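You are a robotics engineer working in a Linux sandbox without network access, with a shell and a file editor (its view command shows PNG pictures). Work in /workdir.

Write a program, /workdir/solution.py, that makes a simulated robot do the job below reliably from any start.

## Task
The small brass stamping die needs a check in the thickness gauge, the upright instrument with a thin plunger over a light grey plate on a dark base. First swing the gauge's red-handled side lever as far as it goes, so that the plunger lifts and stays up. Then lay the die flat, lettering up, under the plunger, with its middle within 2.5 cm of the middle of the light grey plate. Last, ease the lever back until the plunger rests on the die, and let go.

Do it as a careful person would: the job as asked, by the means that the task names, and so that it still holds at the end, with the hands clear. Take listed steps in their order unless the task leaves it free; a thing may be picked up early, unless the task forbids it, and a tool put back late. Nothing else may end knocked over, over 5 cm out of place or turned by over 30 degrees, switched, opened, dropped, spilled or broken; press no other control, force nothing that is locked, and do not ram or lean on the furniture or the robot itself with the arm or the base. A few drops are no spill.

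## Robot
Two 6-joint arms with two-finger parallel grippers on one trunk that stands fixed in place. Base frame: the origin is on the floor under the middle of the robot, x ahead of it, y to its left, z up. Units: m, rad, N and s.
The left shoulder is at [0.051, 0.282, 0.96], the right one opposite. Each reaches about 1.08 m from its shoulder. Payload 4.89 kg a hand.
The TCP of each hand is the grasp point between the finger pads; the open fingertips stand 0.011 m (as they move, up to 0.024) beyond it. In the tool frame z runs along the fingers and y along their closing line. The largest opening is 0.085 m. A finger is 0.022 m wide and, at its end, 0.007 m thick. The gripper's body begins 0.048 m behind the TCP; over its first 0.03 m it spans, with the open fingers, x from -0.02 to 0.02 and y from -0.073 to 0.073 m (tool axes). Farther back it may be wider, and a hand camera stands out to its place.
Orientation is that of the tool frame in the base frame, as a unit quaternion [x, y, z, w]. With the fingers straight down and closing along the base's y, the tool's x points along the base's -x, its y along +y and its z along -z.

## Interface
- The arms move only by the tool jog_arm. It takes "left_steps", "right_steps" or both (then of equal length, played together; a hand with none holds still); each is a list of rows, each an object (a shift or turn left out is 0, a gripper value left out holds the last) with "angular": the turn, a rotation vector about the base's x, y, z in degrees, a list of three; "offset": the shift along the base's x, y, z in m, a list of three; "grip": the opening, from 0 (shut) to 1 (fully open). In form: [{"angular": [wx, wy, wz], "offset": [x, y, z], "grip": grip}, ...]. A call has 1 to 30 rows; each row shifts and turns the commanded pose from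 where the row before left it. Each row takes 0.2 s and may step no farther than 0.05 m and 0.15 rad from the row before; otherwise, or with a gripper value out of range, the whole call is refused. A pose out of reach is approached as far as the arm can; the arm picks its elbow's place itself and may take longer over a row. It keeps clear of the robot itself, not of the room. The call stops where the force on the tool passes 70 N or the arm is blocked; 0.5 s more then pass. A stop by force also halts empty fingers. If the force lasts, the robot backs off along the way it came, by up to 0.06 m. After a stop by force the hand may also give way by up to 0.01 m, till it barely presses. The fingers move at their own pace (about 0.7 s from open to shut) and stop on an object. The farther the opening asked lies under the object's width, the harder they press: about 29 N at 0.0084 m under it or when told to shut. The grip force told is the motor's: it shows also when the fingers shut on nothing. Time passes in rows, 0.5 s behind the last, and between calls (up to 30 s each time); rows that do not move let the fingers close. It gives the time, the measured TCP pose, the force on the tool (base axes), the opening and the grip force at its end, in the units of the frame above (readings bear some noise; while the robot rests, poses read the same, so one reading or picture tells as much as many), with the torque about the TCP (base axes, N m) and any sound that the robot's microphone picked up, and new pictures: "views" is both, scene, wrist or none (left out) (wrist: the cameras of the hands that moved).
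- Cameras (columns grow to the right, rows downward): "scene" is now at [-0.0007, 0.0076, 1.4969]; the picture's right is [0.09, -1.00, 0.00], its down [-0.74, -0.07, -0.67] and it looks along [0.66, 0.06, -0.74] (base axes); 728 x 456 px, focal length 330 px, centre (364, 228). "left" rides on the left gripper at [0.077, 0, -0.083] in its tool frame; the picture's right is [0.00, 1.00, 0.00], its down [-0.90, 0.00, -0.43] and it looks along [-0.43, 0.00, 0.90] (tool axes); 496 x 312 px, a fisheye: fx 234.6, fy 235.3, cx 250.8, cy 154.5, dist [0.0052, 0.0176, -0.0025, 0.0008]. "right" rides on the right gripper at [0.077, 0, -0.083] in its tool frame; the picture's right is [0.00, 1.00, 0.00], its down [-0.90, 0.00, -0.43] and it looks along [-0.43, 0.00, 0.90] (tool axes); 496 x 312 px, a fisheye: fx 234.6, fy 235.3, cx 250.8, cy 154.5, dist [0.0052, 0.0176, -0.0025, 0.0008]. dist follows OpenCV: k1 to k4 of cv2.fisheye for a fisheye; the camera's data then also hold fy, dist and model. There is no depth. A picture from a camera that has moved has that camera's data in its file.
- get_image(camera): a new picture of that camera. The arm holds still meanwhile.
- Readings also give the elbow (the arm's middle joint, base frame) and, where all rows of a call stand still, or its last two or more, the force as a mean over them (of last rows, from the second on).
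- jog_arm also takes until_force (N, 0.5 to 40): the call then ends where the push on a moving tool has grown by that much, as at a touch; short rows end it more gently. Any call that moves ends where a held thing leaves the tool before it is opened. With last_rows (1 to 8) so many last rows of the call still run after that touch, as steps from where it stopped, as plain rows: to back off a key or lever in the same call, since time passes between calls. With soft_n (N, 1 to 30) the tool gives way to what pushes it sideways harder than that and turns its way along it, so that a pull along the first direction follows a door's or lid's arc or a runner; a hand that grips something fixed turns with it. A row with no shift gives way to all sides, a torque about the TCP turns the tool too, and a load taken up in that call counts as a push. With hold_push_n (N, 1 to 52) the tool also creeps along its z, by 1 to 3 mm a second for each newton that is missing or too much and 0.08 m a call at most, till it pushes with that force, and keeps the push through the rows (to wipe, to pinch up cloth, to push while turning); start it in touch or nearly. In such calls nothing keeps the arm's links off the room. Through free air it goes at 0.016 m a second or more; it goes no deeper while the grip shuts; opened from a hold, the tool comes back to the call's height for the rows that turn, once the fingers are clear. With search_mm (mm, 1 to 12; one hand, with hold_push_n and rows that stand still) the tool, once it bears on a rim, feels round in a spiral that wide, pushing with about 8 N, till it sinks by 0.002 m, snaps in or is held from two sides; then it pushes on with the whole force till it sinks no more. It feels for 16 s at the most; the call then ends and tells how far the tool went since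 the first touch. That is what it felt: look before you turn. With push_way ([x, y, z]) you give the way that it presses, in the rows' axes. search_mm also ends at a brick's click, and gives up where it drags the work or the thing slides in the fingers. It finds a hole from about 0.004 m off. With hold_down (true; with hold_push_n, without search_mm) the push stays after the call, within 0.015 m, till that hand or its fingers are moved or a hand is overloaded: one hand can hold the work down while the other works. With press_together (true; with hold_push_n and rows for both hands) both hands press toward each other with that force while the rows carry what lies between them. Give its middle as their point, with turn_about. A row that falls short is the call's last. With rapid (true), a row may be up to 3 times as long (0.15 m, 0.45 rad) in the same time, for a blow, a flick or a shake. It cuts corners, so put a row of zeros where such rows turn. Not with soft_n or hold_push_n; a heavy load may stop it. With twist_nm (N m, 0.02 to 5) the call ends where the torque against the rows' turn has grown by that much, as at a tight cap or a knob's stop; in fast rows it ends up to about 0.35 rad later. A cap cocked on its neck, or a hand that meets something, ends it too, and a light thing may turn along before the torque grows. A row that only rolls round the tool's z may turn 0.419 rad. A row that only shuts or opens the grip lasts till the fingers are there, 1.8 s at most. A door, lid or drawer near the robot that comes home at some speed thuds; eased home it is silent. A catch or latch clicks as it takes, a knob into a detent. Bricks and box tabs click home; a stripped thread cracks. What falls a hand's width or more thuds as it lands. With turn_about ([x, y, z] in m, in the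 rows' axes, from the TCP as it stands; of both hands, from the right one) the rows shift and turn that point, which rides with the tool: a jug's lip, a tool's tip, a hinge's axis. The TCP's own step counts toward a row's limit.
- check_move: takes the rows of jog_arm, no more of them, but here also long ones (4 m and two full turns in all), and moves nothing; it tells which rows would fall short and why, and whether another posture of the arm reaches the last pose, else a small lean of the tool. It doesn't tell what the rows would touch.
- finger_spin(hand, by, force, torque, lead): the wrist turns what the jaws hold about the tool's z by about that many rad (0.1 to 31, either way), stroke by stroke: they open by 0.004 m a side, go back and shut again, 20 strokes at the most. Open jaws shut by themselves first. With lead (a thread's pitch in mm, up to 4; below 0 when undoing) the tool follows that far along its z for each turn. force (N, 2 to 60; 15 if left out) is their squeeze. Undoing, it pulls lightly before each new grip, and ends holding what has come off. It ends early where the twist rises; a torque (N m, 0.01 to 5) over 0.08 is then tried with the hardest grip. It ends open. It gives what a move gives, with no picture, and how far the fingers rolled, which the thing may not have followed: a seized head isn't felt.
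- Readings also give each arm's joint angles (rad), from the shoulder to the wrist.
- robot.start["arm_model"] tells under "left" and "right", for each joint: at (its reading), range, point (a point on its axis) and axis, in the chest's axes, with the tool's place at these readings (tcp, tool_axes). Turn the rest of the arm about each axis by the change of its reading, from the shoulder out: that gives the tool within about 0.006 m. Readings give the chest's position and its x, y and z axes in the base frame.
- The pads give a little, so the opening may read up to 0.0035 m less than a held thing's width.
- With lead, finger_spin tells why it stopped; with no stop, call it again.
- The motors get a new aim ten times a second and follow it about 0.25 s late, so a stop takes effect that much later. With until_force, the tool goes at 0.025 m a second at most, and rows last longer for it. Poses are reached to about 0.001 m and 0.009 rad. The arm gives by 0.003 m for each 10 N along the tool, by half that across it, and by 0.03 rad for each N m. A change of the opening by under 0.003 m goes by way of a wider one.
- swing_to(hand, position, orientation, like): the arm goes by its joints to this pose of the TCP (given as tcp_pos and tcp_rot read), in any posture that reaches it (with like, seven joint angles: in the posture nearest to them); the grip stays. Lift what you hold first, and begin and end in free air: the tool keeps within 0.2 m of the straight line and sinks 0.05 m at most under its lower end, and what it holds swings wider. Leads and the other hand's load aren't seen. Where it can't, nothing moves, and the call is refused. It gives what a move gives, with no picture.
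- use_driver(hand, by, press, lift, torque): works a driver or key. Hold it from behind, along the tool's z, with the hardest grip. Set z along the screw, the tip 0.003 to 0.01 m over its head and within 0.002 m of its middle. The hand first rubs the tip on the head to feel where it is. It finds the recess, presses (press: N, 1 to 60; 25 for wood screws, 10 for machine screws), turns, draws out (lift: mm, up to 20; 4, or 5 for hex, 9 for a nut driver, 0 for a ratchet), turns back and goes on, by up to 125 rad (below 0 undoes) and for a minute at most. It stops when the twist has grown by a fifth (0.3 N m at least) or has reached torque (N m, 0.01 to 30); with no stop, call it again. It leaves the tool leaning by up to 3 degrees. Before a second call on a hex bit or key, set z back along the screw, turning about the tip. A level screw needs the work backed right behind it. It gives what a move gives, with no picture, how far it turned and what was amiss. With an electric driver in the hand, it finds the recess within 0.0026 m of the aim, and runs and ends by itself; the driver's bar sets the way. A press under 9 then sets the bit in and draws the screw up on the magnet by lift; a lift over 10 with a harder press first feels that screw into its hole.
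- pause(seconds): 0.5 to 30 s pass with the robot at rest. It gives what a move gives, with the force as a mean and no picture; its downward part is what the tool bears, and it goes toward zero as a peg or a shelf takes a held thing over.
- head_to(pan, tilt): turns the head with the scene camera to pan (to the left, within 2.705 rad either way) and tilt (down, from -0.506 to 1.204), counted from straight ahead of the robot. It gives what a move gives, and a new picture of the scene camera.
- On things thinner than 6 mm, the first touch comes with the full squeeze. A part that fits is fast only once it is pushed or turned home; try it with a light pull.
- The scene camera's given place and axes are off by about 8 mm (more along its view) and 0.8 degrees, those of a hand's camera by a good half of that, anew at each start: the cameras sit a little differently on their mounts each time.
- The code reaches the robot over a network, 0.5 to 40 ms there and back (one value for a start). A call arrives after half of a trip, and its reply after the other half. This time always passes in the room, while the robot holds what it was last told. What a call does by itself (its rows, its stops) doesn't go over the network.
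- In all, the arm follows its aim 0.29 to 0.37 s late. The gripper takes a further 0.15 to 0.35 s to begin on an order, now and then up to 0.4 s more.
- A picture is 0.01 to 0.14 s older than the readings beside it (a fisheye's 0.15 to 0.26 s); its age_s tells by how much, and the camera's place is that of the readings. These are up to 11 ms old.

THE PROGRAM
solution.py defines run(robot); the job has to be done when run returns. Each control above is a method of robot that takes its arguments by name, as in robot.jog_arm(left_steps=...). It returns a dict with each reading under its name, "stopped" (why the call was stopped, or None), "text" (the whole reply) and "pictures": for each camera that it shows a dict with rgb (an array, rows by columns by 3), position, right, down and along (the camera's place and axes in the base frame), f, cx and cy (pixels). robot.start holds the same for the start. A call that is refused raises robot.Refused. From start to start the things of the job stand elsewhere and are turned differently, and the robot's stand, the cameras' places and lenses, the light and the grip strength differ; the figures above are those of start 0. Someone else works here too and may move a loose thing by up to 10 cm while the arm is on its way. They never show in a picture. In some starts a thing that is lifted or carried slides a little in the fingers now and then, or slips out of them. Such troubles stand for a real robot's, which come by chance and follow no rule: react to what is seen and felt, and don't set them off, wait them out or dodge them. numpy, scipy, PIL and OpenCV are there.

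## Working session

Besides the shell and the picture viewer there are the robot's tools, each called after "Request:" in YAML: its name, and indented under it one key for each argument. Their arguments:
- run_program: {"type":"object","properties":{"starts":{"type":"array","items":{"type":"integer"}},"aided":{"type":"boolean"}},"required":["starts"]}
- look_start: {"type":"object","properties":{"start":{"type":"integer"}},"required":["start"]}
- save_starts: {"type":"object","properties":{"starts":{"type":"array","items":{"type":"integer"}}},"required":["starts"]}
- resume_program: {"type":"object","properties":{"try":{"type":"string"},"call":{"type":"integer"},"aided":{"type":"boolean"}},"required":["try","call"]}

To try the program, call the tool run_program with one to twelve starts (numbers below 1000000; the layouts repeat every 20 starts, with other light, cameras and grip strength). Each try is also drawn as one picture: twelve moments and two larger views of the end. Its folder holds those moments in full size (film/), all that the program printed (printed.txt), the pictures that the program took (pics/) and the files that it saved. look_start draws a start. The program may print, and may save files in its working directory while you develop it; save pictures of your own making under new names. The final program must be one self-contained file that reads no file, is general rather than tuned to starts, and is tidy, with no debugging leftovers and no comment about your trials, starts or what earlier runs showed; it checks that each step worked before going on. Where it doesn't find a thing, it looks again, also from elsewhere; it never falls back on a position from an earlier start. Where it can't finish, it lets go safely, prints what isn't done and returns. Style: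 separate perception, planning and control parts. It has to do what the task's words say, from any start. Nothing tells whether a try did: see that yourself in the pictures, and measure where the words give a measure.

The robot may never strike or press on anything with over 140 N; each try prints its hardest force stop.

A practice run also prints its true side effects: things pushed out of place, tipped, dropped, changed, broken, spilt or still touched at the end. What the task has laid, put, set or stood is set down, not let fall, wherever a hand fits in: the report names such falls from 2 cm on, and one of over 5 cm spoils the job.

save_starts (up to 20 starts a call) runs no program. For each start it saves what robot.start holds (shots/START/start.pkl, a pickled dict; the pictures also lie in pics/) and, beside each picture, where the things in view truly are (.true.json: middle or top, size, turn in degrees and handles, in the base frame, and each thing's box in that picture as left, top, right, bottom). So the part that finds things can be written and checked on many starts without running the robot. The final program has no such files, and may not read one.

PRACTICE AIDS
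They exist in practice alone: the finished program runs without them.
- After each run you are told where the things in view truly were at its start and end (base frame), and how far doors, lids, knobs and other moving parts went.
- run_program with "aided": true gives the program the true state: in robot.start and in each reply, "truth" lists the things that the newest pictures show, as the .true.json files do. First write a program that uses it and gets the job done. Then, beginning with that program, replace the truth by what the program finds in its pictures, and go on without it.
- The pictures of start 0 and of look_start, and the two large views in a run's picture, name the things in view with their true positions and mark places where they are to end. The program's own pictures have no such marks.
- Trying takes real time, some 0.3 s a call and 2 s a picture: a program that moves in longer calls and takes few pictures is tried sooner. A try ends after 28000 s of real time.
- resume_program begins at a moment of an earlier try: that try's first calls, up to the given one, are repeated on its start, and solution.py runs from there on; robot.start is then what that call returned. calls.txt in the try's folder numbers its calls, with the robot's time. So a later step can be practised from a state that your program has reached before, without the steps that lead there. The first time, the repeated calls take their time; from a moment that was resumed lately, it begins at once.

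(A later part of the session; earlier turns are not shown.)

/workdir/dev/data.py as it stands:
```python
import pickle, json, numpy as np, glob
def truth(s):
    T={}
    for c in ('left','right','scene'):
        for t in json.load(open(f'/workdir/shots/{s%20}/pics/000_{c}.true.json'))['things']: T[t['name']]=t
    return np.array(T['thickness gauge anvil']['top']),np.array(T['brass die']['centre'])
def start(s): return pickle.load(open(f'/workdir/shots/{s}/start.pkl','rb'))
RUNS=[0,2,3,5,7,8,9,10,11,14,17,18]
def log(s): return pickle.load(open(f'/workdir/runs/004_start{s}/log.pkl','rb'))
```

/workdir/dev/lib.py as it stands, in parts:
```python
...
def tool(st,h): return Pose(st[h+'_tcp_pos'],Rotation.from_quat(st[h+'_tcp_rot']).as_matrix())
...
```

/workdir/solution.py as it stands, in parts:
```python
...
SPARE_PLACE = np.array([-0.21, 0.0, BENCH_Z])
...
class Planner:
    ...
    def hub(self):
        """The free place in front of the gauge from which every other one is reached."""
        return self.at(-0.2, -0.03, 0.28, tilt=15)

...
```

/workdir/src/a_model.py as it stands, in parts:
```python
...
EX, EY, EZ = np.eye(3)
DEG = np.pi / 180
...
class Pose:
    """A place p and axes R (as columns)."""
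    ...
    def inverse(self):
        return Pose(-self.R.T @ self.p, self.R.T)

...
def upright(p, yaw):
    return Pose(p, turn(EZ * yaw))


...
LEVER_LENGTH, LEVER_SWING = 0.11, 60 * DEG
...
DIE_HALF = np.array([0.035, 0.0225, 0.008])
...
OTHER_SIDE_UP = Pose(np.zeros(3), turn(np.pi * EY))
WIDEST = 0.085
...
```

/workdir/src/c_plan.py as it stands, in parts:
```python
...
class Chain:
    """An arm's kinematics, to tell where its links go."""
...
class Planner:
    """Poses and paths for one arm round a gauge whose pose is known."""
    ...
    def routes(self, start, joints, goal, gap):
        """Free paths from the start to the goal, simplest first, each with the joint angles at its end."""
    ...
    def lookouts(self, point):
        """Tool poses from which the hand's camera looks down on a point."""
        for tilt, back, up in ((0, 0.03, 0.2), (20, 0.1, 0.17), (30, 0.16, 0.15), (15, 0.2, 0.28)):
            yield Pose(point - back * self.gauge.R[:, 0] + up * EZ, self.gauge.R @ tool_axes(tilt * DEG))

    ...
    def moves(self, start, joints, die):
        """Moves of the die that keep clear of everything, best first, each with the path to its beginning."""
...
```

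```bash
cd /workdir; wc -l src/* solution.py; sed -n '/^class Planner/,$p' src/c_plan.py
```

```text
   183 src/a_model.py
   364 src/b_percep.py
   234 src/c_plan.py
    86 src/d_control.py
   313 src/e_job.py
  1232 solution.py
  2412 total
class Planner:
    """Poses and paths for one arm round a gauge whose pose is known."""

    def __init__(self, chain, gauge):
        self.chain, self.gauge, self.lever = chain, gauge, 0.0

    def at(self, x, y, z, tilt=0, roll=0):
        """A tool pose given in the gauge's frame, with angles in degrees."""
        return self.gauge @ Pose((x, y, z), tool_axes(tilt * DEG, roll=roll * DEG))

    def hub(self):
        """The free place in front of the gauge from which every other one is reached."""
        return self.at(-0.2, -0.03, 0.28, tilt=15)

    def slack(self, pose, joints, gap):
        """Room left between the arm and the gauge or bench, less the margin of each part."""
        boxes, rooms = gauge_boxes(self.lever), []
        for points, margin in ((pose.to_world(finger_points(round(gap, 3))), 0.0),
                               (pose.to_world(HOUSING), 0.003), (self.chain.links(joints), LINK_RADIUS)):
            points = self.gauge.to_local(points)
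            rooms.append(min(distance_to(boxes, points).min(), points[:, 2].min() - BENCH_Z) - margin)
        return min(rooms)

    def trace(self, joints, path, gap, least=0.0):
        """The joint angles at the path's end; None if it is out of reach or too tight on the way."""
        for pose in path:
            joints = self.chain.solve(pose, joints)
            if joints is None or self.slack(pose, joints, gap) < least:
                return None
        return joints

    def routes(self, start, joints, goal, gap):
        """Free paths from the start to the goal, simplest first, each with the joint angles at its end."""
        def raised(pose):
            return pose.shifted(EZ * max(0.0, self.gauge.p[2] + 0.16 - pose.p[2]))

        def drawn_back(pose):
            return pose.shifted(-0.08 * self.gauge.R[:, 0])

        least = min(FREE_SLACK, self.slack(start, joints, gap) - 0.001)
        for vias in ([], [raised(start), raised(goal)], [raised(start), self.hub(), raised(goal)],
                     [drawn_back(start), raised(drawn_back(start)), self.hub(), raised(goal)]):
            path = path_through([start, *vias, goal])
            end = self.trace(joints, path, gap, least)
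            if end is not None:
                yield path, end

    def on_handle(self, angle, roll):
        """The tool pose that has the lever's handle between the fingers."""
        return self.at(*handle_middle(angle) - 0.003 * EY, tilt=60, roll=roll)

    def handle_arc(self, start, last, roll):
        """Tool poses along the handle's arc, from a pose on it to the last angle."""
        first = self.handle_angle(start)
        return [self.on_handle(angle, roll) for angle in np.linspace(first, last, 2 + int(abs(last - first) / (2 * DEG)))[1:]]

    def handle_angle(self, pose):
        x, _, z = self.gauge.to_local(pose.p) - LEVER_PIVOT
        return np.arctan2(z, -x)

    def lookouts(self, point):
        """Tool poses from which the hand's camera looks down on a point."""
        for tilt, back, up in ((0, 0.03, 0.2), (20, 0.1, 0.17), (30, 0.16, 0.15), (15, 0.2, 0.28)):
            yield Pose(point - back * self.gauge.R[:, 0] + up * EZ, self.gauge.R @ tool_axes(tilt * DEG))

    def side_lookouts(self, point):
        """Tool poses from which the hand's camera sees a point from the left, the right and the front."""
        for back, side in ((0.08, 0.11), (0.08, -0.11), (0.17, 0.0), (0.16, 0.08), (0.16, -0.08)):
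            yield self.at(*self.gauge.to_local(point) + (-back, side, 0.17), tilt=20)

    def carried(self, tool, grasp):
        """The tool at the height that holds the die a little over the bench or, near the gauge, over the plate."""
        held = tool @ grasp.tool.inverse()
        low_parts = self.gauge.to_local([held.p, tool.to_world(CAMERA_AT)]) * (1, 1, 0) + BASE_Z * EZ
        off_base = distance_to(np.array([BASE]), low_parts).min()
        underside = np.interp(off_base, (0.045, 0.075), (OVER_PLATE, BENCH_Z + OVER_BENCH))
        return tool.shifted(EZ * (self.gauge.p[2] + underside + half_height(held.R) - held.p[2]))

    def move_to(self, die, grasp, opening, rest, run_in):
        """The low way of the die to a resting pose, which it nears in a straight line of length run_in."""
        def before_rest(distance):
            return laid.shifted(-min(distance, run_in) * self.gauge.R[:, 0])

        seat, laid = die @ grasp.tool, rest @ grasp.tool
        hover, lifted = seat.shifted(0.015 * EZ - 0.055 * seat.R[:, 2]), backed_off(seat, 0.012)
        track = [lifted, *path_through([lifted, before_rest(run_in), before_rest(0.04)], 0.02)]
        return Move(grasp, opening, approach=[hover, backed_off(seat, 0.025), seat],
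                    carry=[lifted, *(self.carried(pose, grasp) for pose in track)],
                    landing=[self.carried(before_rest(0.014), grasp), laid.shifted(LANDING_HEIGHT * EZ)])

    def rest_under_plunger(self, grasp, heading):
        """Where the die is to lie: as near the plate's middle as leaves the plunger's whole foot on it."""
        half_along = DIE_HALF[0] + DIE_HALF[1] - grasp.width / 2
        ahead = max(0.0, PLUNGER_X + PLUNGER_RADIUS - half_along)
        return self.gauge @ upright((ahead, 0, DIE_HALF[2]), -heading)

    def rests_on_bench(self, die, grasp, tilt):
        """Poses of the die on the bench before the gauge in which the tool has this tilt, least turned first."""
        turns = [self.gauge.R @ tool_axes(tilt, heading * DEG) @ grasp.tool.R.T for heading in (0, 90, -90)]
        for R in sorted(turns, key=lambda R: np.linalg.norm(turn_between(die.R, R))):
            yield Pose(self.gauge.to_world(SPARE_PLACE) + half_height(R) * EZ, R)

    def awkwardness(self, die, grasp):
        """Low for narrow grasps that keep the wrist in the free room before the gauge."""
        x, y, _ = self.gauge.to_local((die @ grasp.tool).to_world(-0.24 * EZ))
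        return abs(y) + 2 * max(0.0, x + 0.18) + 4 * grasp.width

    def aims(self, die):
        """What to do with the die, best first, as its pose, a grasp, a resting pose and a run-in.

        Lettering up, it goes under the plunger; lettering down, it is rolled onto its side.
        Where neither can be done from where it lies, it is first laid flat on the open bench.
        """
        headings = np.arange(4) * 90 * DEG
        if die.R[2, 2] > -0.5:
            handiest = sorted(headings, key=lambda h: self.awkwardness(die, grasp_of(h, LAYING_TILT)))
            for setback, heading in itertools.product((0.0, 0.45), handiest):
                grasp = grasp_of(heading, LAYING_TILT, setback=setback)
                yield die, grasp, self.rest_under_plunger(grasp, heading), 0.145
        else:
            die = die @ OTHER_SIDE_UP
            for grasp in sorted((grasp_of(h, 45 * DEG) for h in headings[1::2]), key=lambda g: self.awkwardness(die, g)):
                for rest in self.rests_on_bench(die, grasp, -45 * DEG):
                    yield die, grasp, rest, 0.0
        for pose, floor_gap in itertools.product((die, die @ OTHER_SIDE_UP), (FLOOR_GAP, 0.006)):
            grasps = [(grasp_of(h, tilt * DEG, floor_gap), tilt) for h in headings for tilt in (0, 22, -22, 45, -45)]
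            for grasp, tilt in sorted(grasps, key=lambda g: (pose @ g[0].tool).R[2, 2] + 4 * g[0].width):
                for rest in self.rests_on_bench(pose, grasp, tilt * DEG):
                    yield pose, grasp, rest, 0.0

    def moves(self, start, joints, die):
        """Moves of the die that keep clear of everything, best first, each with the path to its beginning."""
        for pose, grasp, rest, run_in in self.aims(die):
            for opening in sorted({WIDEST, min(WIDEST, grasp.width + 0.016)}, reverse=True):
                move = self.move_to(pose, grasp, opening, rest, run_in)
                seat = move.approach[-1]
                if min(self.slack(seat, joints, gap) for gap in (opening, grasp.width)) < 0:
                    continue
                path, ahead = next(self.routes(start, joints, move.approach[0], opening), (None, None))
                for leg, gap in ((move.approach, opening), ([seat, *move.carry, *move.landing], grasp.width)):
                    if ahead is not None:
                        ahead = self.trace(ahead, path_through(leg, 0.015), gap)
                if ahead is not None:
                    yield move, path
```

```bash
cd /workdir; cat > dev/t11.py <<'EOF'
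# from the spare place: which stand-up moves are feasible, per layout and die yaw
exec(open('dev/lib.py').read())
for s in (11,18,8,3,5,10):
    A,D=truth(s); d=start(s)
    ch=Chain(d['arm_model']['left'],Pose(d['chest position'],np.array(d['chest axes']).T))
    P=Planner(ch,upright(A,0)); P.lever=LEVER_SWING
    path,q0=next(P.routes(tool(d,'left'),np.array(d['left_joint angles']),P.hub(),WIDEST))
    out=[]
    for yaw in (0,90):
        die=P.gauge@upright(SPARE_PLACE+DIE_HALF[2]*EZ,yaw*DEG)@OTHER_SIDE_UP
        lk=next(P.lookouts(die.p)); q=next(P.routes(P.hub(),q0,lk,WIDEST))[1]
        m=next(P.moves(lk,q,die))[0]
        out.append((yaw,np.round(m.approach[-1].R[:,2],1).tolist(),np.round(m.landing[-1].R[:,2],1).tolist(),round((m.landing[-1]@m.approach[-1].inverse()@die).R[2,2],1)))
    print(s,out)
EOF
python dev/t11.py
```

```text
11 [(0, [0.0, 0.7, -0.7], [-0.0, -0.7, -0.7], np.float64(0.0)), (90, [0.0, 0.0, -1.0], [0.0, 0.0, -1.0], np.float64(-1.0))]
18 [(0, [0.0, 0.7, -0.7], [-0.0, -0.7, -0.7], np.float64(0.0)), (90, [0.7, -0.0, -0.7], [-0.0, 0.7, -0.7], np.float64(0.0))]
8 [(0, [0.0, 0.7, -0.7], [-0.0, -0.7, -0.7], np.float64(0.0)), (90, [0.7, -0.0, -0.7], [-0.0, 0.7, -0.7], np.float64(0.0))]
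3 [(0, [0.0, 0.7, -0.7], [-0.0, -0.7, -0.7], np.float64(0.0)), (90, [0.7, -0.0, -0.7], [-0.0, 0.7, -0.7], np.float64(0.0))]
5 [(0, [0.0, 0.7, -0.7], [-0.0, -0.7, -0.7], np.float64(0.0)), (90, [0.7, -0.0, -0.7], [-0.0, 0.7, -0.7], np.float64(0.0))]
10 [(0, [0.0, 0.7, -0.7], [-0.0, -0.7, -0.7], np.float64(0.0)), (90, [0.7, -0.0, -0.7], [-0.0, 0.7, -0.7], np.float64(0.0))]
```

```bash
cd /workdir && ls -R src dev | head -50 && wc -l src/* && cat src/a_model.py src/c_plan.py
```

```text
dev:
a.png
b.png
build.sh
c.png
cam.py
col.py
crop.py
d.png
data.py
dims.py
drop.py
exp_head.py
jl.sh
lib.py
m0.png
m12.png
m16.png
m4.png
m8.png
mkdrop.py
mm.py
mont.py
mounts.pkl
ov.py
ov2.py
ov3.py
p1_view.py
show.py
t1.py
t10.py
t11.py
t2.py
t3.py
t4.py
t5.py
t6.py
t7.py
t8.py
t9.py
tail.py
tr.py

src:
a_model.py
b_percep.py
c_plan.py
d_control.py
e_job.py
  183 src/a_model.py
  364 src/b_percep.py
  234 src/c_plan.py
   86 src/d_control.py
  313 src/e_job.py
 1180 total
"""Check a brass die in the thickness gauge: lever up, die under the plunger, lever back.

Parts: geometry and shapes, perception (pictures to poses), planning (poses to
routes that keep clear), control (routes to robot calls) and the job itself.
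"""
import itertools
from collections import namedtuple
from contextlib import suppress
from functools import lru_cache

import cv2
import numpy as np
from scipy.ndimage import gaussian_filter1d, map_coordinates
from scipy.optimize import least_squares
from scipy.spatial.transform import Rotation

# =============================================================================
# Geometry and shapes
# =============================================================================

EX, EY, EZ = np.eye(3)
DEG = np.pi / 180


class Trouble(Exception):
    """A step did not work, and may be tried again."""


class Stuck(Exception):
    """The job cannot go on."""


def unit(v):
    return v / (np.linalg.norm(v, axis=-1, keepdims=True) + 1e-12)


def turn(rotvec):
    return Rotation.from_rotvec(rotvec).as_matrix()


def turn_between(R_from, R_to):
    return Rotation.from_matrix(R_to @ R_from.T).as_rotvec()


def bearing(v):
    return np.arctan2(v[1], v[0])


class Pose:
    """A place p and axes R (as columns)."""

    def __init__(self, p, R=np.eye(3)):
        self.p, self.R = np.array(p, float), np.array(R, float)

    def __matmul__(self, other):
        return Pose(self.p + self.R @ other.p, self.R @ other.R)

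    def inverse(self):
        return Pose(-self.R.T @ self.p, self.R.T)

    def shifted(self, offset):
        return Pose(self.p + offset, self.R)

    def to_world(self, points):
        return np.asarray(points) @ self.R.T + self.p

    def to_local(self, points):
        return (np.asarray(points) - self.p) @ self.R

    def way_to(self, other, step, angle):
        """Evenly spaced poses after this one, up to the other."""
        shift, spin = other.p - self.p, turn_between(self.R, other.R)
        n = 1 + int(max(np.linalg.norm(shift) / step, np.linalg.norm(spin) / angle))
        return [Pose(self.p + shift * k / n, turn(spin * k / n) @ self.R) for k in range(1, n + 1)]


def upright(p, yaw):
    return Pose(p, turn(EZ * yaw))


def tool_axes(tilt, heading=0.0, roll=0.0):
    """Fingers down, then tilted to point along the heading; unrolled, the camera trails."""
    return turn(EZ * heading) @ turn(EY * (np.pi - tilt)) @ turn(EZ * roll)


# The gauge's own frame: origin on the middle of the plate, x toward the column, z up.
BENCH_Z, BASE_Z = -0.038, -0.008
BASE = ((-0.095, -0.11, BENCH_Z), (0.185, 0.11, BASE_Z))
PLATE = ((-0.055, -0.065, BASE_Z), (0.055, 0.065, 0.0))
HEAD = ((-0.015, -0.05, 0.107), (0.008, 0.05, 0.252))
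KNOB = ((-0.042, -0.019, 0.133), (-0.016, 0.019, 0.171))
COLUMN = ((0.115, -0.025, BASE_Z), (0.165, 0.025, 0.185))
BRIDGE = ((0.008, -0.022, 0.137), (0.115, 0.022, 0.187))
KNOB_MIDDLE = np.array([-0.028, 0.0, 0.152])
PLUNGER_X, PLUNGER_RADIUS, PLUNGER_LIFT = 0.02, 0.009, 0.04
LEVER_PIVOT = np.array([0.07, -0.1, 0.162])
LEVER_LENGTH, LEVER_SWING = 0.11, 60 * DEG
HANDLE_RADIUS, HANDLE_HALF = 0.01, 0.03

# The die's own frame: x along its length, y out of the labelled side, z out of the lettered face.
DIE_HALF = np.array([0.035, 0.0225, 0.008])
DIE_ROUNDING = 0.0036
LABEL_HALF = np.array([0.028, 0.0225, 0.006])
OTHER_SIDE_UP = Pose(np.zeros(3), turn(np.pi * EY))

WIDEST = 0.085
FINGER_HALF = 0.011
CAMERA_AT, CAMERA_LEAN = np.array([0.077, 0.0, -0.083]), 25.5 * DEG


def handle_middle(angle):
    return LEVER_PIVOT + LEVER_LENGTH * np.array([-np.cos(angle), 0.0, np.sin(angle)])


def gauge_boxes(angle, with_lever=True):
    """The gauge as boxes in its own frame, with the lever at this angle."""
    lift, r = PLUNGER_LIFT * angle / LEVER_SWING, PLUNGER_RADIUS
    boxes = [BASE, PLATE, HEAD, KNOB, COLUMN, BRIDGE, ((PLUNGER_X - r, -r, lift), (PLUNGER_X + r, r, 0.14))]
    if with_lever:
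        handle, half = handle_middle(angle), np.array([HANDLE_RADIUS, HANDLE_HALF, HANDLE_RADIUS])
        boxes.append((handle - half, handle + half))
        boxes += [(c - 0.01, c + 0.01) for c in np.linspace(LEVER_PIVOT, handle, 7) + 0.035 * EY]
    return np.array(boxes)


def support_height(xy):
    """Height of the surface under a point, in the gauge's frame."""
    for lo, hi in (PLATE, BASE):
        if lo[0] < xy[0] < hi[0] and lo[1] < xy[1] < hi[1]:
            return hi[2]
    return BENCH_Z


def lies_on_one_level(die, gauge):
    """Whether the same surface lies under all of the die and a little way round it."""
    around = gauge.to_local(die.to_world(box_skin(-DIE_HALF - 0.01, DIE_HALF + 0.01)))
    return len({support_height(point) for point in around}) == 1


def half_height(R):
    """How far the die reaches below its middle when it is turned like this."""
    return np.abs(R[2]) @ DIE_HALF


def fingertip_reach(gap):
    """How far the fingertips stand beyond the TCP; they swing forward as they shut."""
    return np.sqrt(0.0575 ** 2 - (gap / 2 - 0.0055) ** 2) - 0.033


def finger_boxes(gap):
    """Both fingers with their linkages and the palm, in the tool frame."""
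    tip, half = fingertip_reach(gap), gap / 2
    one = np.array([((-0.011, half, tip - 0.04), (0.011, half + 0.008, tip)),
                    ((-0.011, half, tip - 0.04), (0.011, half + 0.014, tip - 0.007)),
                    ((-0.015, half - 0.005, tip - 0.06), (0.015, half + 0.033, tip - 0.04)),
                    ((-0.02, 0.0, -0.1), (0.02, max(half + 0.033, 0.066), tip - 0.06))])
    other = one.copy()
    other[:, :, 1] = -one[:, ::-1, 1]
    return np.concatenate([one, other, [((-0.02, -0.03, -0.1), (0.02, 0.03, -0.048))]])


def box_skin(lo, hi, spacing=0.009):
    """Points on the faces of a box."""
    grids = [np.linspace(a, b, 2 + int((b - a) / spacing)) for a, b in zip(lo, hi)]
    points = np.stack(np.meshgrid(*grids), -1).reshape(-1, 3)
    return points[(np.isclose(points, lo) | np.isclose(points, hi)).any(1)]


def distance_to(boxes, points):
    """Distance of each point to the nearest box, negative inside."""
    outside = np.maximum(boxes[:, None, 0] - points, points - boxes[:, None, 1])
    return (np.linalg.norm(np.maximum(outside, 0), axis=-1) + np.minimum(outside.max(-1), 0)).min(0)


def hidden_by(boxes, eye, points):
    """Which points have a box between them and the eye."""
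    ray = points - eye
    ray = np.where(np.abs(ray) < 1e-9, 1e-9, ray)
    a, b = (boxes[:, None, 0] - eye) / ray, (boxes[:, None, 1] - eye) / ray
    enter, leave = np.minimum(a, b).max(-1), np.maximum(a, b).min(-1)
    return ((enter < leave) & (leave > 0) & (enter < 0.985)).any(0)


# =============================================================================
# Planning
# =============================================================================

ROW_STEP, ROW_TURN = 0.04, 0.13
FREE_SLACK = 0.012
FLOOR_GAP = 0.002
OVER_BENCH, OVER_PLATE, LANDING_HEIGHT = 0.018, 0.012, 0.004
LAYING_TILT = 50 * DEG
LINK_RADIUS = 0.085
SPARE_PLACE = np.array([-0.21, 0.0, BENCH_Z])

# The tool's pose in the die's frame, and the die's size between the fingers.
Grasp = namedtuple("Grasp", "tool width")
# One move of the die. Each leg is a list of tool poses: approach ends at the grip, and landing
# just over the place where the die is to rest.
Move = namedtuple("Move", "grasp opening approach carry landing")


class Chain:
    """An arm's kinematics, to tell where its links go."""

    def __init__(self, model, chest):
        self.rest, self.limits = np.array(model["at"]), np.array(model["range"]).T
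        self.points, self.axes = chest.to_world(model["point"]), np.array(model["axis"]) @ chest.R.T
        self.tool = chest @ Pose(model["tcp"], np.array(model["tool_axes"]).T)

    def forward(self, joints):
        """The tool's pose, and each joint's point and axis."""
        moved, points, axes = Pose(np.zeros(3)), [], []
        for point, axis, R in zip(self.points, self.axes, turn(self.axes * (joints - self.rest)[:, None])):
            points.append(moved.to_world(point))
            axes.append(moved.R @ axis)
            moved = moved @ Pose(point - R @ point, R)
        return moved @ self.tool, np.array(points), np.array(axes)

    def solve(self, pose, joints):
        """Joint angles near the given ones that reach the pose, or None."""
        for _ in range(12):
            tool, points, axes = self.forward(joints)
            miss = np.concatenate([pose.p - tool.p, turn_between(tool.R, pose.R)])
            if np.linalg.norm(miss) < 2e-3:
                return joints
            J = np.hstack([np.cross(axes, tool.p - points), axes]).T
            change = J.T @ np.linalg.solve(J @ J.T + 1e-4 * np.eye(6), miss)
            joints = np.clip(joints + np.clip(change, -0.15, 0.15), *self.limits)
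        return None

    def links(self, joints):
        """Points along the middle of the arm, from the shoulder to the wrist."""
        tool, points, _ = self.forward(joints)
        nodes = [*points[1:-1], points[-1] - 0.1 * tool.R[:, 2]]
        return np.concatenate([np.linspace(a, b, 6) for a, b in zip(nodes, nodes[1:])])


def housing_points():
    """Points on the hand behind the fingers: its round body, the box on it and the camera."""
    round_ = np.linspace(0, 2 * np.pi, 20, endpoint=False)
    body = [(r * np.cos(a), r * np.sin(a), z) for a in round_
            for r, z in ((0.037, -0.1), (0.038, -0.12), (0.038, -0.14), (0.043, -0.16), (0.043, -0.19))]
    camera = Pose(CAMERA_AT, turn(-EY * CAMERA_LEAN)).to_world(box_skin((-0.012, -0.013, -0.032), (0.011, 0.013, 0.0)))
    return np.concatenate([body, camera, box_skin((-0.053, -0.018, -0.123), (-0.03, 0.018, -0.081), 0.006)])


HOUSING = housing_points()


@lru_cache
def finger_points(gap):
    return np.concatenate([box_skin(lo, hi, 0.012) for lo, hi in finger_boxes(gap)])


def path_through(poses, step=ROW_STEP, angle=ROW_TURN):
    """Short steps from the first pose through all the others."""
    return [pose for a, b in zip(poses, poses[1:]) for pose in a.way_to(b, step, angle)]


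def grasp_of(heading, tilt, floor_gap=FLOOR_GAP, setback=0.0):
    """Fingertips just over the die's underside, at its middle or a share of the way to its near end."""
    length, width = 2 * DIE_HALF[:2] if abs(np.cos(heading)) > 0.5 else 2 * DIE_HALF[1::-1]
    R = tool_axes(tilt, heading)
    tips = turn(heading * EZ) @ (-setback * length / 2, 0, floor_gap + FINGER_HALF * abs(np.sin(tilt)) - DIE_HALF[2])
    return Grasp(Pose(tips - fingertip_reach(width) * R[:, 2], R), width)


def backed_off(pose, distance):
    """The tool drawn back along its fingers, a little flatter so as to pass under the gauge's knob."""
    return pose.shifted(-distance * pose.R[:, 2] * (1.4, 1.4, 1.0))


class Planner:
    """Poses and paths for one arm round a gauge whose pose is known."""

    def __init__(self, chain, gauge):
        self.chain, self.gauge, self.lever = chain, gauge, 0.0

    def at(self, x, y, z, tilt=0, roll=0):
        """A tool pose given in the gauge's frame, with angles in degrees."""
        return self.gauge @ Pose((x, y, z), tool_axes(tilt * DEG, roll=roll * DEG))

    def hub(self):
        """The free place in front of the gauge from which every other one is reached."""
        return self.at(-0.2, -0.03, 0.28, tilt=15)

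    def slack(self, pose, joints, gap):
        """Room left between the arm and the gauge or bench, less the margin of each part."""
        boxes, rooms = gauge_boxes(self.lever), []
        for points, margin in ((pose.to_world(finger_points(round(gap, 3))), 0.0),
                               (pose.to_world(HOUSING), 0.003), (self.chain.links(joints), LINK_RADIUS)):
            points = self.gauge.to_local(points)
            rooms.append(min(distance_to(boxes, points).min(), points[:, 2].min() - BENCH_Z) - margin)
        return min(rooms)

    def trace(self, joints, path, gap, least=0.0):
        """The joint angles at the path's end; None if it is out of reach or too tight on the way."""
        for pose in path:
            joints = self.chain.solve(pose, joints)
            if joints is None or self.slack(pose, joints, gap) < least:
                return None
        return joints

    def routes(self, start, joints, goal, gap):
        """Free paths from the start to the goal, simplest first, each with the joint angles at its end."""
        def raised(pose):
            return pose.shifted(EZ * max(0.0, self.gauge.p[2] + 0.16 - pose.p[2]))

        def drawn_back(pose):
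            return pose.shifted(-0.08 * self.gauge.R[:, 0])

        least = min(FREE_SLACK, self.slack(start, joints, gap) - 0.001)
        for vias in ([], [raised(start), raised(goal)], [raised(start), self.hub(), raised(goal)],
                     [drawn_back(start), raised(drawn_back(start)), self.hub(), raised(goal)]):
            path = path_through([start, *vias, goal])
            end = self.trace(joints, path, gap, least)
            if end is not None:
                yield path, end

    def on_handle(self, angle, roll):
        """The tool pose that has the lever's handle between the fingers."""
        return self.at(*handle_middle(angle) - 0.003 * EY, tilt=60, roll=roll)

    def handle_arc(self, start, last, roll):
        """Tool poses along the handle's arc, from a pose on it to the last angle."""
        first = self.handle_angle(start)
        return [self.on_handle(angle, roll) for angle in np.linspace(first, last, 2 + int(abs(last - first) / (2 * DEG)))[1:]]

    def handle_angle(self, pose):
        x, _, z = self.gauge.to_local(pose.p) - LEVER_PIVOT
        return np.arctan2(z, -x)

    def lookouts(self, point):
        """Tool poses from which the hand's camera looks down on a point."""
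        for tilt, back, up in ((0, 0.03, 0.2), (20, 0.1, 0.17), (30, 0.16, 0.15), (15, 0.2, 0.28)):
            yield Pose(point - back * self.gauge.R[:, 0] + up * EZ, self.gauge.R @ tool_axes(tilt * DEG))

    def side_lookouts(self, point):
        """Tool poses from which the hand's camera sees a point from the left, the right and the front."""
        for back, side in ((0.08, 0.11), (0.08, -0.11), (0.17, 0.0), (0.16, 0.08), (0.16, -0.08)):
            yield self.at(*self.gauge.to_local(point) + (-back, side, 0.17), tilt=20)

    def carried(self, tool, grasp):
        """The tool at the height that holds the die a little over the bench or, near the gauge, over the plate."""
        held = tool @ grasp.tool.inverse()
        low_parts = self.gauge.to_local([held.p, tool.to_world(CAMERA_AT)]) * (1, 1, 0) + BASE_Z * EZ
        off_base = distance_to(np.array([BASE]), low_parts).min()
        underside = np.interp(off_base, (0.045, 0.075), (OVER_PLATE, BENCH_Z + OVER_BENCH))
        return tool.shifted(EZ * (self.gauge.p[2] + underside + half_height(held.R) - held.p[2]))

    def move_to(self, die, grasp, opening, rest, run_in):
        """The low way of the die to a resting pose, which it nears in a straight line of length run_in."""
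        def before_rest(distance):
            return laid.shifted(-min(distance, run_in) * self.gauge.R[:, 0])

        seat, laid = die @ grasp.tool, rest @ grasp.tool
        hover, lifted = seat.shifted(0.015 * EZ - 0.055 * seat.R[:, 2]), backed_off(seat, 0.012)
        track = [lifted, *path_through([lifted, before_rest(run_in), before_rest(0.04)], 0.02)]
        return Move(grasp, opening, approach=[hover, backed_off(seat, 0.025), seat],
                    carry=[lifted, *(self.carried(pose, grasp) for pose in track)],
                    landing=[self.carried(before_rest(0.014), grasp), laid.shifted(LANDING_HEIGHT * EZ)])

    def rest_under_plunger(self, grasp, heading):
        """Where the die is to lie: as near the plate's middle as leaves the plunger's whole foot on it."""
        half_along = DIE_HALF[0] + DIE_HALF[1] - grasp.width / 2
        ahead = max(0.0, PLUNGER_X + PLUNGER_RADIUS - half_along)
        return self.gauge @ upright((ahead, 0, DIE_HALF[2]), -heading)

    def rests_on_bench(self, die, grasp, tilt):
        """Poses of the die on the bench before the gauge in which the tool has this tilt, least turned first."""
        turns = [self.gauge.R @ tool_axes(tilt, heading * DEG) @ grasp.tool.R.T for heading in (0, 90, -90)]
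        for R in sorted(turns, key=lambda R: np.linalg.norm(turn_between(die.R, R))):
            yield Pose(self.gauge.to_world(SPARE_PLACE) + half_height(R) * EZ, R)

    def awkwardness(self, die, grasp):
        """Low for narrow grasps that keep the wrist in the free room before the gauge."""
        x, y, _ = self.gauge.to_local((die @ grasp.tool).to_world(-0.24 * EZ))
        return abs(y) + 2 * max(0.0, x + 0.18) + 4 * grasp.width

    def aims(self, die):
        """What to do with the die, best first, as its pose, a grasp, a resting pose and a run-in.

        Lettering up, it goes under the plunger; lettering down, it is rolled onto its side.
        Where neither can be done from where it lies, it is first laid flat on the open bench.
        """
        headings = np.arange(4) * 90 * DEG
        if die.R[2, 2] > -0.5:
            handiest = sorted(headings, key=lambda h: self.awkwardness(die, grasp_of(h, LAYING_TILT)))
            for setback, heading in itertools.product((0.0, 0.45), handiest):
                grasp = grasp_of(heading, LAYING_TILT, setback=setback)
                yield die, grasp, self.rest_under_plunger(grasp, heading), 0.145
        else:
            die = die @ OTHER_SIDE_UP
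            for grasp in sorted((grasp_of(h, 45 * DEG) for h in headings[1::2]), key=lambda g: self.awkwardness(die, g)):
                for rest in self.rests_on_bench(die, grasp, -45 * DEG):
                    yield die, grasp, rest, 0.0
        for pose, floor_gap in itertools.product((die, die @ OTHER_SIDE_UP), (FLOOR_GAP, 0.006)):
            grasps = [(grasp_of(h, tilt * DEG, floor_gap), tilt) for h in headings for tilt in (0, 22, -22, 45, -45)]
            for grasp, tilt in sorted(grasps, key=lambda g: (pose @ g[0].tool).R[2, 2] + 4 * g[0].width):
                for rest in self.rests_on_bench(pose, grasp, tilt * DEG):
                    yield pose, grasp, rest, 0.0

    def moves(self, start, joints, die):
        """Moves of the die that keep clear of everything, best first, each with the path to its beginning."""
        for pose, grasp, rest, run_in in self.aims(die):
            for opening in sorted({WIDEST, min(WIDEST, grasp.width + 0.016)}, reverse=True):
                move = self.move_to(pose, grasp, opening, rest, run_in)
                seat = move.approach[-1]
                if min(self.slack(seat, joints, gap) for gap in (opening, grasp.width)) < 0:
                    continue
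                path, ahead = next(self.routes(start, joints, move.approach[0], opening), (None, None))
                for leg, gap in ((move.approach, opening), ([seat, *move.carry, *move.landing], grasp.width)):
                    if ahead is not None:
                        ahead = self.trace(ahead, path_through(leg, 0.015), gap)
                if ahead is not None:
                    yield move, path
```

```bash
cd /workdir && cat src/d_control.py src/e_job.py
```

```text
# =============================================================================
# Control
# =============================================================================

MOST_ROWS = 30
STILL = [{"offset": [0.0, 0.0, 0.0]}]


class Hand:
    """One arm's moves and senses."""

    def __init__(self, robot, side, readings):
        self.robot, self.side, self.readings = robot, side, readings
        self.mount = np.zeros(6)

    def _read(self, name):
        return np.array(self.readings[f"{self.side}_{name}"], float)

    @property
    def pose(self):
        return Pose(self._read("tcp_pos"), Rotation.from_quat(self._read("tcp_rot")).as_matrix())

    @property
    def joints(self):
        return self._read("joint angles")

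    @property
    def gap(self):
        return float(self._read("finger_gap"))

    def chain(self):
        start = self.robot.start
        return Chain(start["arm_model"][self.side], Pose(start["chest position"], np.array(start["chest axes"]).T))

    def _rows(self, path):
        return [{"offset": (b.p - a.p).tolist(), "angular": (turn_between(a.R, b.R) / DEG).tolist()}
                for a, b in zip([self.pose, *path], path)]

    def _jog(self, rows, **options):
        """Run the rows; tells why they were stopped, or None."""
        for first in range(0, len(rows), MOST_ROWS):
            reply = self.robot.jog_arm(**{f"{self.side}_steps": rows[first:first + MOST_ROWS]}, **options)
            self.readings.update(reply)
            if reply["stopped"]:
                return reply["stopped"]
        return None

    def can_follow(self, path):
        """Ask the robot whether the path is in reach and clear of its own body."""
        stride = 1 + len(path) // (MOST_ROWS - 1)
        reply = self.robot.check_move(**{f"{self.side}_steps": self._rows(path[::-stride][::-1])})
        return "fall short" not in reply["text"]

    def follow(self, poses, guard=None, step=ROW_STEP):
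        """Go through the poses; anything that stops the hand on the way is trouble."""
        options = {"until_force": guard} if guard else {}
        stopped = self._jog(self._rows(path_through([self.pose, *poses], step)) + 2 * STILL, **options)
        if stopped:
            raise Trouble(stopped.split(";")[0])
        if np.linalg.norm(self.pose.p - poses[-1].p) > 0.015:
            raise Trouble(f"the {self.side} hand fell short of its aim")

    def trim(self, pose):
        """Take up what the arm has left of a move."""
        if np.linalg.norm(self.pose.p - pose.p) > 0.001 or np.linalg.norm(turn_between(self.pose.R, pose.R)) > 0.008:
            self.follow([pose])

    def feel(self, poses, force, step):
        """Go through the poses until the push has grown by this force; tells whether it did."""
        return self._jog(self._rows(path_through([self.pose, *poses], step)), until_force=force) is not None

    def set_gap(self, gap):
        self._jog([{"grip": float(np.clip(gap / WIDEST, 0, 1))}] + 2 * STILL)

    def look(self):
        self._jog(2 * STILL)
        picture = self.robot.get_image(camera=self.side)["pictures"][self.side]
        return View(picture, self.pose, self.gap, self.mount)

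    def start_view(self):
        return View(self.robot.start["pictures"][self.side], self.pose, self.gap)


def head_view(robot, pan, tilt):
    return View(robot.head_to(pan=pan, tilt=tilt)["pictures"]["scene"])

# =============================================================================
# The job
# =============================================================================

STEPS = ("swing the lever up", "lay the die under the plunger", "ease the lever back onto the die")
MOST_ROUNDS = 30
HEAD_LOOKS = [(0.0, 0.8), (0.6, 0.8), (-0.6, 0.8), (0.0, 0.45), (0.0, 1.1), (1.2, 0.7), (-1.2, 0.7)]
PARKING = np.array([0.33, 0.45, 1.25])
CAGE_GAP, LOOSE_GAP = 0.0255, 0.052
GUARD, TOUCH = 8.0, 3.0
LEVER_UP = LEVER_SWING - 4 * DEG
LEVER_ON_DIE = LEVER_SWING * 2 * DIE_HALF[2] / PLUNGER_LIFT
NEAR_ENOUGH, LEVEL = 0.018, np.cos(3.5 * DEG)


class Job:
    """The three steps, each looked at afterwards and repeated until it holds."""

    def __init__(self, robot):
        self.robot = robot
        readings = dict(robot.start)
        self.hands = [Hand(robot, side, readings) for side in ("left", "right")]
        self.views = [View(robot.start["pictures"]["scene"])] + [hand.start_view() for hand in self.hands]
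        self.hand = self.planner = self.die = None
        self.steps_done, self.troubled = 0, False

    # ---- getting about

    def try_travel(self, goal):
        hand = self.hand
        for path, _ in self.planner.routes(hand.pose, hand.joints, goal, hand.gap):
            if hand.can_follow(path):
                hand.follow(path)
                return True
        return False

    def travel(self, goal):
        if not self.try_travel(goal):
            raise Trouble("there is no free way for the arm")

    @staticmethod
    def park(hand):
        hand.follow([Pose(PARKING * (1, 1 if hand.side == "left" else -1, 1), tool_axes(0.0))])

    # ---- the gauge

    def gauge_search(self):
        """Sets of views to find the gauge in: those at hand, then new ones with the arms out of the way."""
        yield self.views
        for hand in self.hands:
            self.park(hand)
        yield [hand.look() for hand in self.hands]
        for pan, tilt in HEAD_LOOKS:
            yield [head_view(self.robot, pan, tilt)]

    def measure_gauge(self):
        for views in self.gauge_search():
            rough = find_gauge(views)
            if rough.score < 0.65:
                continue
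            self.hand, idle = self.hands if rough.pose.p[1] > 0 else self.hands[::-1]
            self.planner = Planner(self.hand.chain(), rough.pose)
            try:
                self.park(idle)
                self.measure_closely()
                return
            except Trouble as trouble:
                print(f"Looking again: {trouble}.")
                self.try_travel(self.planner.hub())
        raise Stuck("the gauge was not found")

    def measure_closely(self):
        """Measure the gauge, the hand's camera and the lever from three close views."""
        hand, planner, views = self.hand, self.planner, []
        for x, y, z, tilt, roll in ((-0.2, -0.03, 0.28, 15, 0), (-0.2, 0.0, 0.2, 45, 90), (-0.2, -0.02, 0.2, 45, -90)):
            self.travel(planner.at(x, y, z, tilt, roll))
            views.append(hand.look())
            rough = find_gauge(views)
            if rough.score < 0.6:
                raise Trouble("the gauge does not show from close by")
            planner.gauge = rough.pose
        fine, mount = fit_gauge(views, rough.pose)
        note("gauge", fine.score, fine.pose.p, mount)
        if fine.score < 0.75:
            raise Trouble("the gauge's outlines do not fit the pictures")
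        planner.gauge, hand.mount = fine.pose, mount
        self.views += views
        self.read_lever(views[-1])

    # ---- the lever

    def read_lever(self, view):
        angle = find_lever(view, self.planner.gauge)
        if angle is None:
            self.travel(self.planner.hub())
            angle = find_lever(self.hand.look(), self.planner.gauge)
        if angle is None:
            raise Trouble("the lever's handle was not seen")
        note("lever", angle / DEG)
        self.planner.lever = float(np.clip(angle, 0, LEVER_SWING))

    def face_handle(self):
        """Bring the half-open hand in front of the lever's handle; gives the hand's roll."""
        self.hand.set_gap(LOOSE_GAP)
        expected = self.planner.lever
        for roll in (-90, 90):
            seat = self.planner.on_handle(expected, roll)
            if self.try_travel(seat.shifted(-0.08 * seat.R[:, 2])):
                self.read_lever(self.hand.look())
                if abs(self.planner.lever - expected) > 3 * DEG:
                    raise Trouble("the lever no longer stands as it did")
                return roll
        raise Trouble("the lever is out of reach")

    def swing_handle(self, roll, way, expected):
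        """Swing the handle up (1) or down (-1) till it is stopped, slowest near the angle expected for that."""
        hand, planner = self.hand, self.planner
        near, beyond = expected - way * 5 * DEG, LEVER_SWING + 7 * DEG if way > 0 else -7 * DEG
        if not hand.feel(planner.handle_arc(hand.pose, near, roll), GUARD, 0.004):
            hand.feel(planner.handle_arc(hand.pose, beyond, roll), TOUCH, 0.001)
        hand.follow([planner.on_handle(planner.handle_angle(hand.pose) - way * 2 * DEG, roll)])

    def work_lever(self, way, expected):
        """Swing the lever with its handle loose between the fingers, let go, and see how it stands."""
        hand, planner = self.hand, self.planner
        roll = self.face_handle()
        seat = planner.on_handle(planner.lever, roll)
        try:
            hand.follow([seat], GUARD)
            hand.trim(seat)
            hand.set_gap(CAGE_GAP)
            self.swing_handle(roll, way, expected)
            if way > 0 and planner.handle_angle(hand.pose) < LEVER_UP:
                self.swing_handle(roll, -1, planner.handle_angle(hand.pose) - 5 * DEG)
        finally:
            hand.set_gap(LOOSE_GAP)
            hand.follow([hand.pose.shifted(-0.09 * hand.pose.R[:, 2])], step=0.02)
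        self.read_lever(hand.look())

    def raise_lever(self):
        self.work_lever(1, LEVER_SWING)
        if self.planner.lever < LEVER_UP:
            raise Trouble("the lever does not stay up")

    def lower_lever(self):
        self.work_lever(-1, LEVER_ON_DIE)
        if abs(self.planner.lever - LEVER_ON_DIE) > 4 * DEG:
            raise Trouble("the plunger does not rest on the die")

    # ---- finding the die

    def die_search(self):
        """Views to find the die in: those at hand, then new ones over the bench and from the head."""
        while self.views:
            yield self.views.pop()
        for x, y in ((-0.2, -0.03), (-0.3, 0.15), (-0.3, -0.15), (-0.12, -0.28), (-0.12, 0.25)):
            if self.try_travel(self.planner.at(x, y, 0.28)):
                yield self.hand.look()
        self.try_travel(self.planner.hub().shifted(0.15 * EZ))
        for pan, tilt in HEAD_LOOKS:
            yield head_view(self.robot, pan, tilt)

    def views_from(self, lookouts, count):
        return list(itertools.islice((self.hand.look() for pose in lookouts if self.try_travel(pose)), count))

    def look_closely(self, point):
        """The die's pose if close views show it near the point, else None."""
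        planner = self.planner
        views = self.views_from(planner.lookouts(point), 1)
        flat = best_of(find_flat_die(view, planner.gauge, planner.lever) for view in views)
        if flat.score > 0.5 and np.linalg.norm(flat.pose.p[:2] - point[:2]) > 0.08:
            point = flat.pose.p
            views = self.views_from(planner.lookouts(point), 1)
            flat = best_of(find_flat_die(view, planner.gauge, planner.lever) for view in views)
        note("flat", flat.score)
        die = flat.pose if flat.score > 0.6 else None
        if self.troubled or flat.score < 0.75 or not lies_on_one_level(die, planner.gauge):
            views += self.views_from(planner.side_lookouts(point), 3)
            leaning = find_leaning_die(views, point, planner.gauge, planner.lever)
            note("leaning", leaning.score, leaning.pose and leaning.pose.R[:, 2])
            if leaning.score > 0.55 and (die is None or abs(leaning.pose.R[2, 2]) < LEVEL):
                die = leaning.pose
        return die and self.with_lettering(die, views[0])

    def with_lettering(self, die, view):
        """The pose with z out of the lettered face; on a standing die, as near as can be to where that last was."""
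        if abs(die.R[2, 2]) < 0.5:
            right_way = self.die is None or die.R[:, 2] @ self.die.R[:, 2] > 0
        else:
            die = die if die.R[2, 2] > 0 else die @ OTHER_SIDE_UP
            right_way = shows_lettering(view, die)
        return die if right_way else die @ OTHER_SIDE_UP

    def locate_die(self):
        self.hand.set_gap(WIDEST)
        die = self.look_closely(self.die.p) if self.die else None
        search = self.die_search()
        while die is None:
            view = next(search, None)
            if view is None:
                raise Stuck("the die was not found")
            rough = find_flat_die(view, self.planner.gauge, self.planner.lever)
            if rough.score > 0.5:
                die = self.look_closely(rough.pose.p)
        note("die", self.planner.gauge.to_local(die.p), bearing(die.R[:, 0]) / DEG, die.R[:, 2])
        self.die = die

    def confirm_die(self, within):
        """Check in a new picture that the die still lies where it was found."""
        seen = fit_die([self.hand.look()], self.die, ALONG_ITS_FACE, self.planner.gauge, self.planner.lever)
        note("confirm", seen.score, self.die.to_local(seen.pose.p))
        if seen.score < 0.4 or np.linalg.norm(seen.pose.p - self.die.p) > within:
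            raise Trouble("the die is no longer where it was seen")

    def die_in_place(self):
        gauge = self.planner.gauge
        plunger = self.die.to_local(gauge.to_world((PLUNGER_X, 0, 0)))
        return (self.die.R[2, 2] > LEVEL and np.linalg.norm(gauge.to_local(self.die.p)[:2]) < NEAR_ENOUGH
                and (np.abs(plunger[:2]) < DIE_HALF[:2] - 0.004).all())

    # ---- moving the die

    def choose_move(self):
        hand = self.hand
        for move, path in self.planner.moves(hand.pose, hand.joints, self.die):
            if hand.can_follow(path + path_through(move.approach + move.carry + move.landing)):
                return move, path
        raise Stuck("the die cannot be taken where it lies")

    def check_hold(self, grasp):
        if abs(self.hand.gap - grasp.width) > 0.005:
            raise Trouble("the die is not between the fingers")

    def move_die(self):
        hand = self.hand
        move, path = self.choose_move()
        note("move", move.approach[-1].R[:, 2], move.grasp.width, move.opening, self.planner.gauge.to_local(move.landing[-1].p), move.landing[-1].R[:, 2])
        hand.set_gap(move.opening)
        hand.follow(path)
        hand.trim(move.approach[0])
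        self.confirm_die(within=0.006)
        try:
            hand.follow(move.approach[1:], TOUCH + 1)
            hand.trim(move.approach[-1])
            hand.set_gap(0.0)
            self.check_hold(move.grasp)
            self.carry_die(move)
        finally:
            hand.set_gap(move.opening)
            hand.follow([backed_off(hand.pose, 0.07)], step=0.015)

    def carry_die(self, move):
        """Carry the gripped die; wherever that ends, lower it until it is borne."""
        hand = self.hand
        in_hand = move.approach[-1].inverse() @ self.die
        try:
            hand.follow(move.carry, step=0.028)
            self.check_hold(move.grasp)
            if not hand.feel(move.landing, TOUCH + 2, 0.003):
                hand.trim(move.landing[-1])
        finally:
            if hand.gap > DIE_HALF[2]:
                hand.feel([hand.pose.shifted(-0.07 * EZ)], TOUCH, 0.0007)
            self.die = hand.pose @ in_hand

    # ---- the whole

    def next_round(self):
        """Do what is still to be done, up to one move of the die."""
        self.steps_done = 0
        if self.planner.lever < LEVER_UP:
            self.raise_lever()
        self.steps_done = 1
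        self.locate_die()
        if not self.die_in_place():
            self.move_die()
            self.travel(self.planner.hub())
            self.read_lever(self.hand.look())
            return
        self.steps_done = 2
        self.lower_lever()
        self.travel(self.planner.hub())
        self.confirm_die(within=0.006)
        self.steps_done = 3

    def do(self):
        self.measure_gauge()
        for _ in range(MOST_ROUNDS):
            try:
                self.next_round()
                self.troubled = False
            except Trouble as trouble:
                print(f"Trying again: {trouble}.")
                self.troubled = True
            if self.steps_done == len(STEPS):
                return
        raise Stuck("it did not work out in many attempts")

    def withdraw(self):
        """Take the empty hand clear of the bench."""
        if self.planner is not None:
            with suppress(Trouble, self.robot.Refused):
                self.try_travel(self.planner.hub())


def run(robot):
    job = Job(robot)
    try:
        job.do()
        print("Done: the plunger rests on the die.")
    except (Stuck, Trouble, robot.Refused) as reason:
        job.withdraw()
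        print(f"Not done: {'; '.join(STEPS[job.steps_done:])}. Reason: {reason}.")
```

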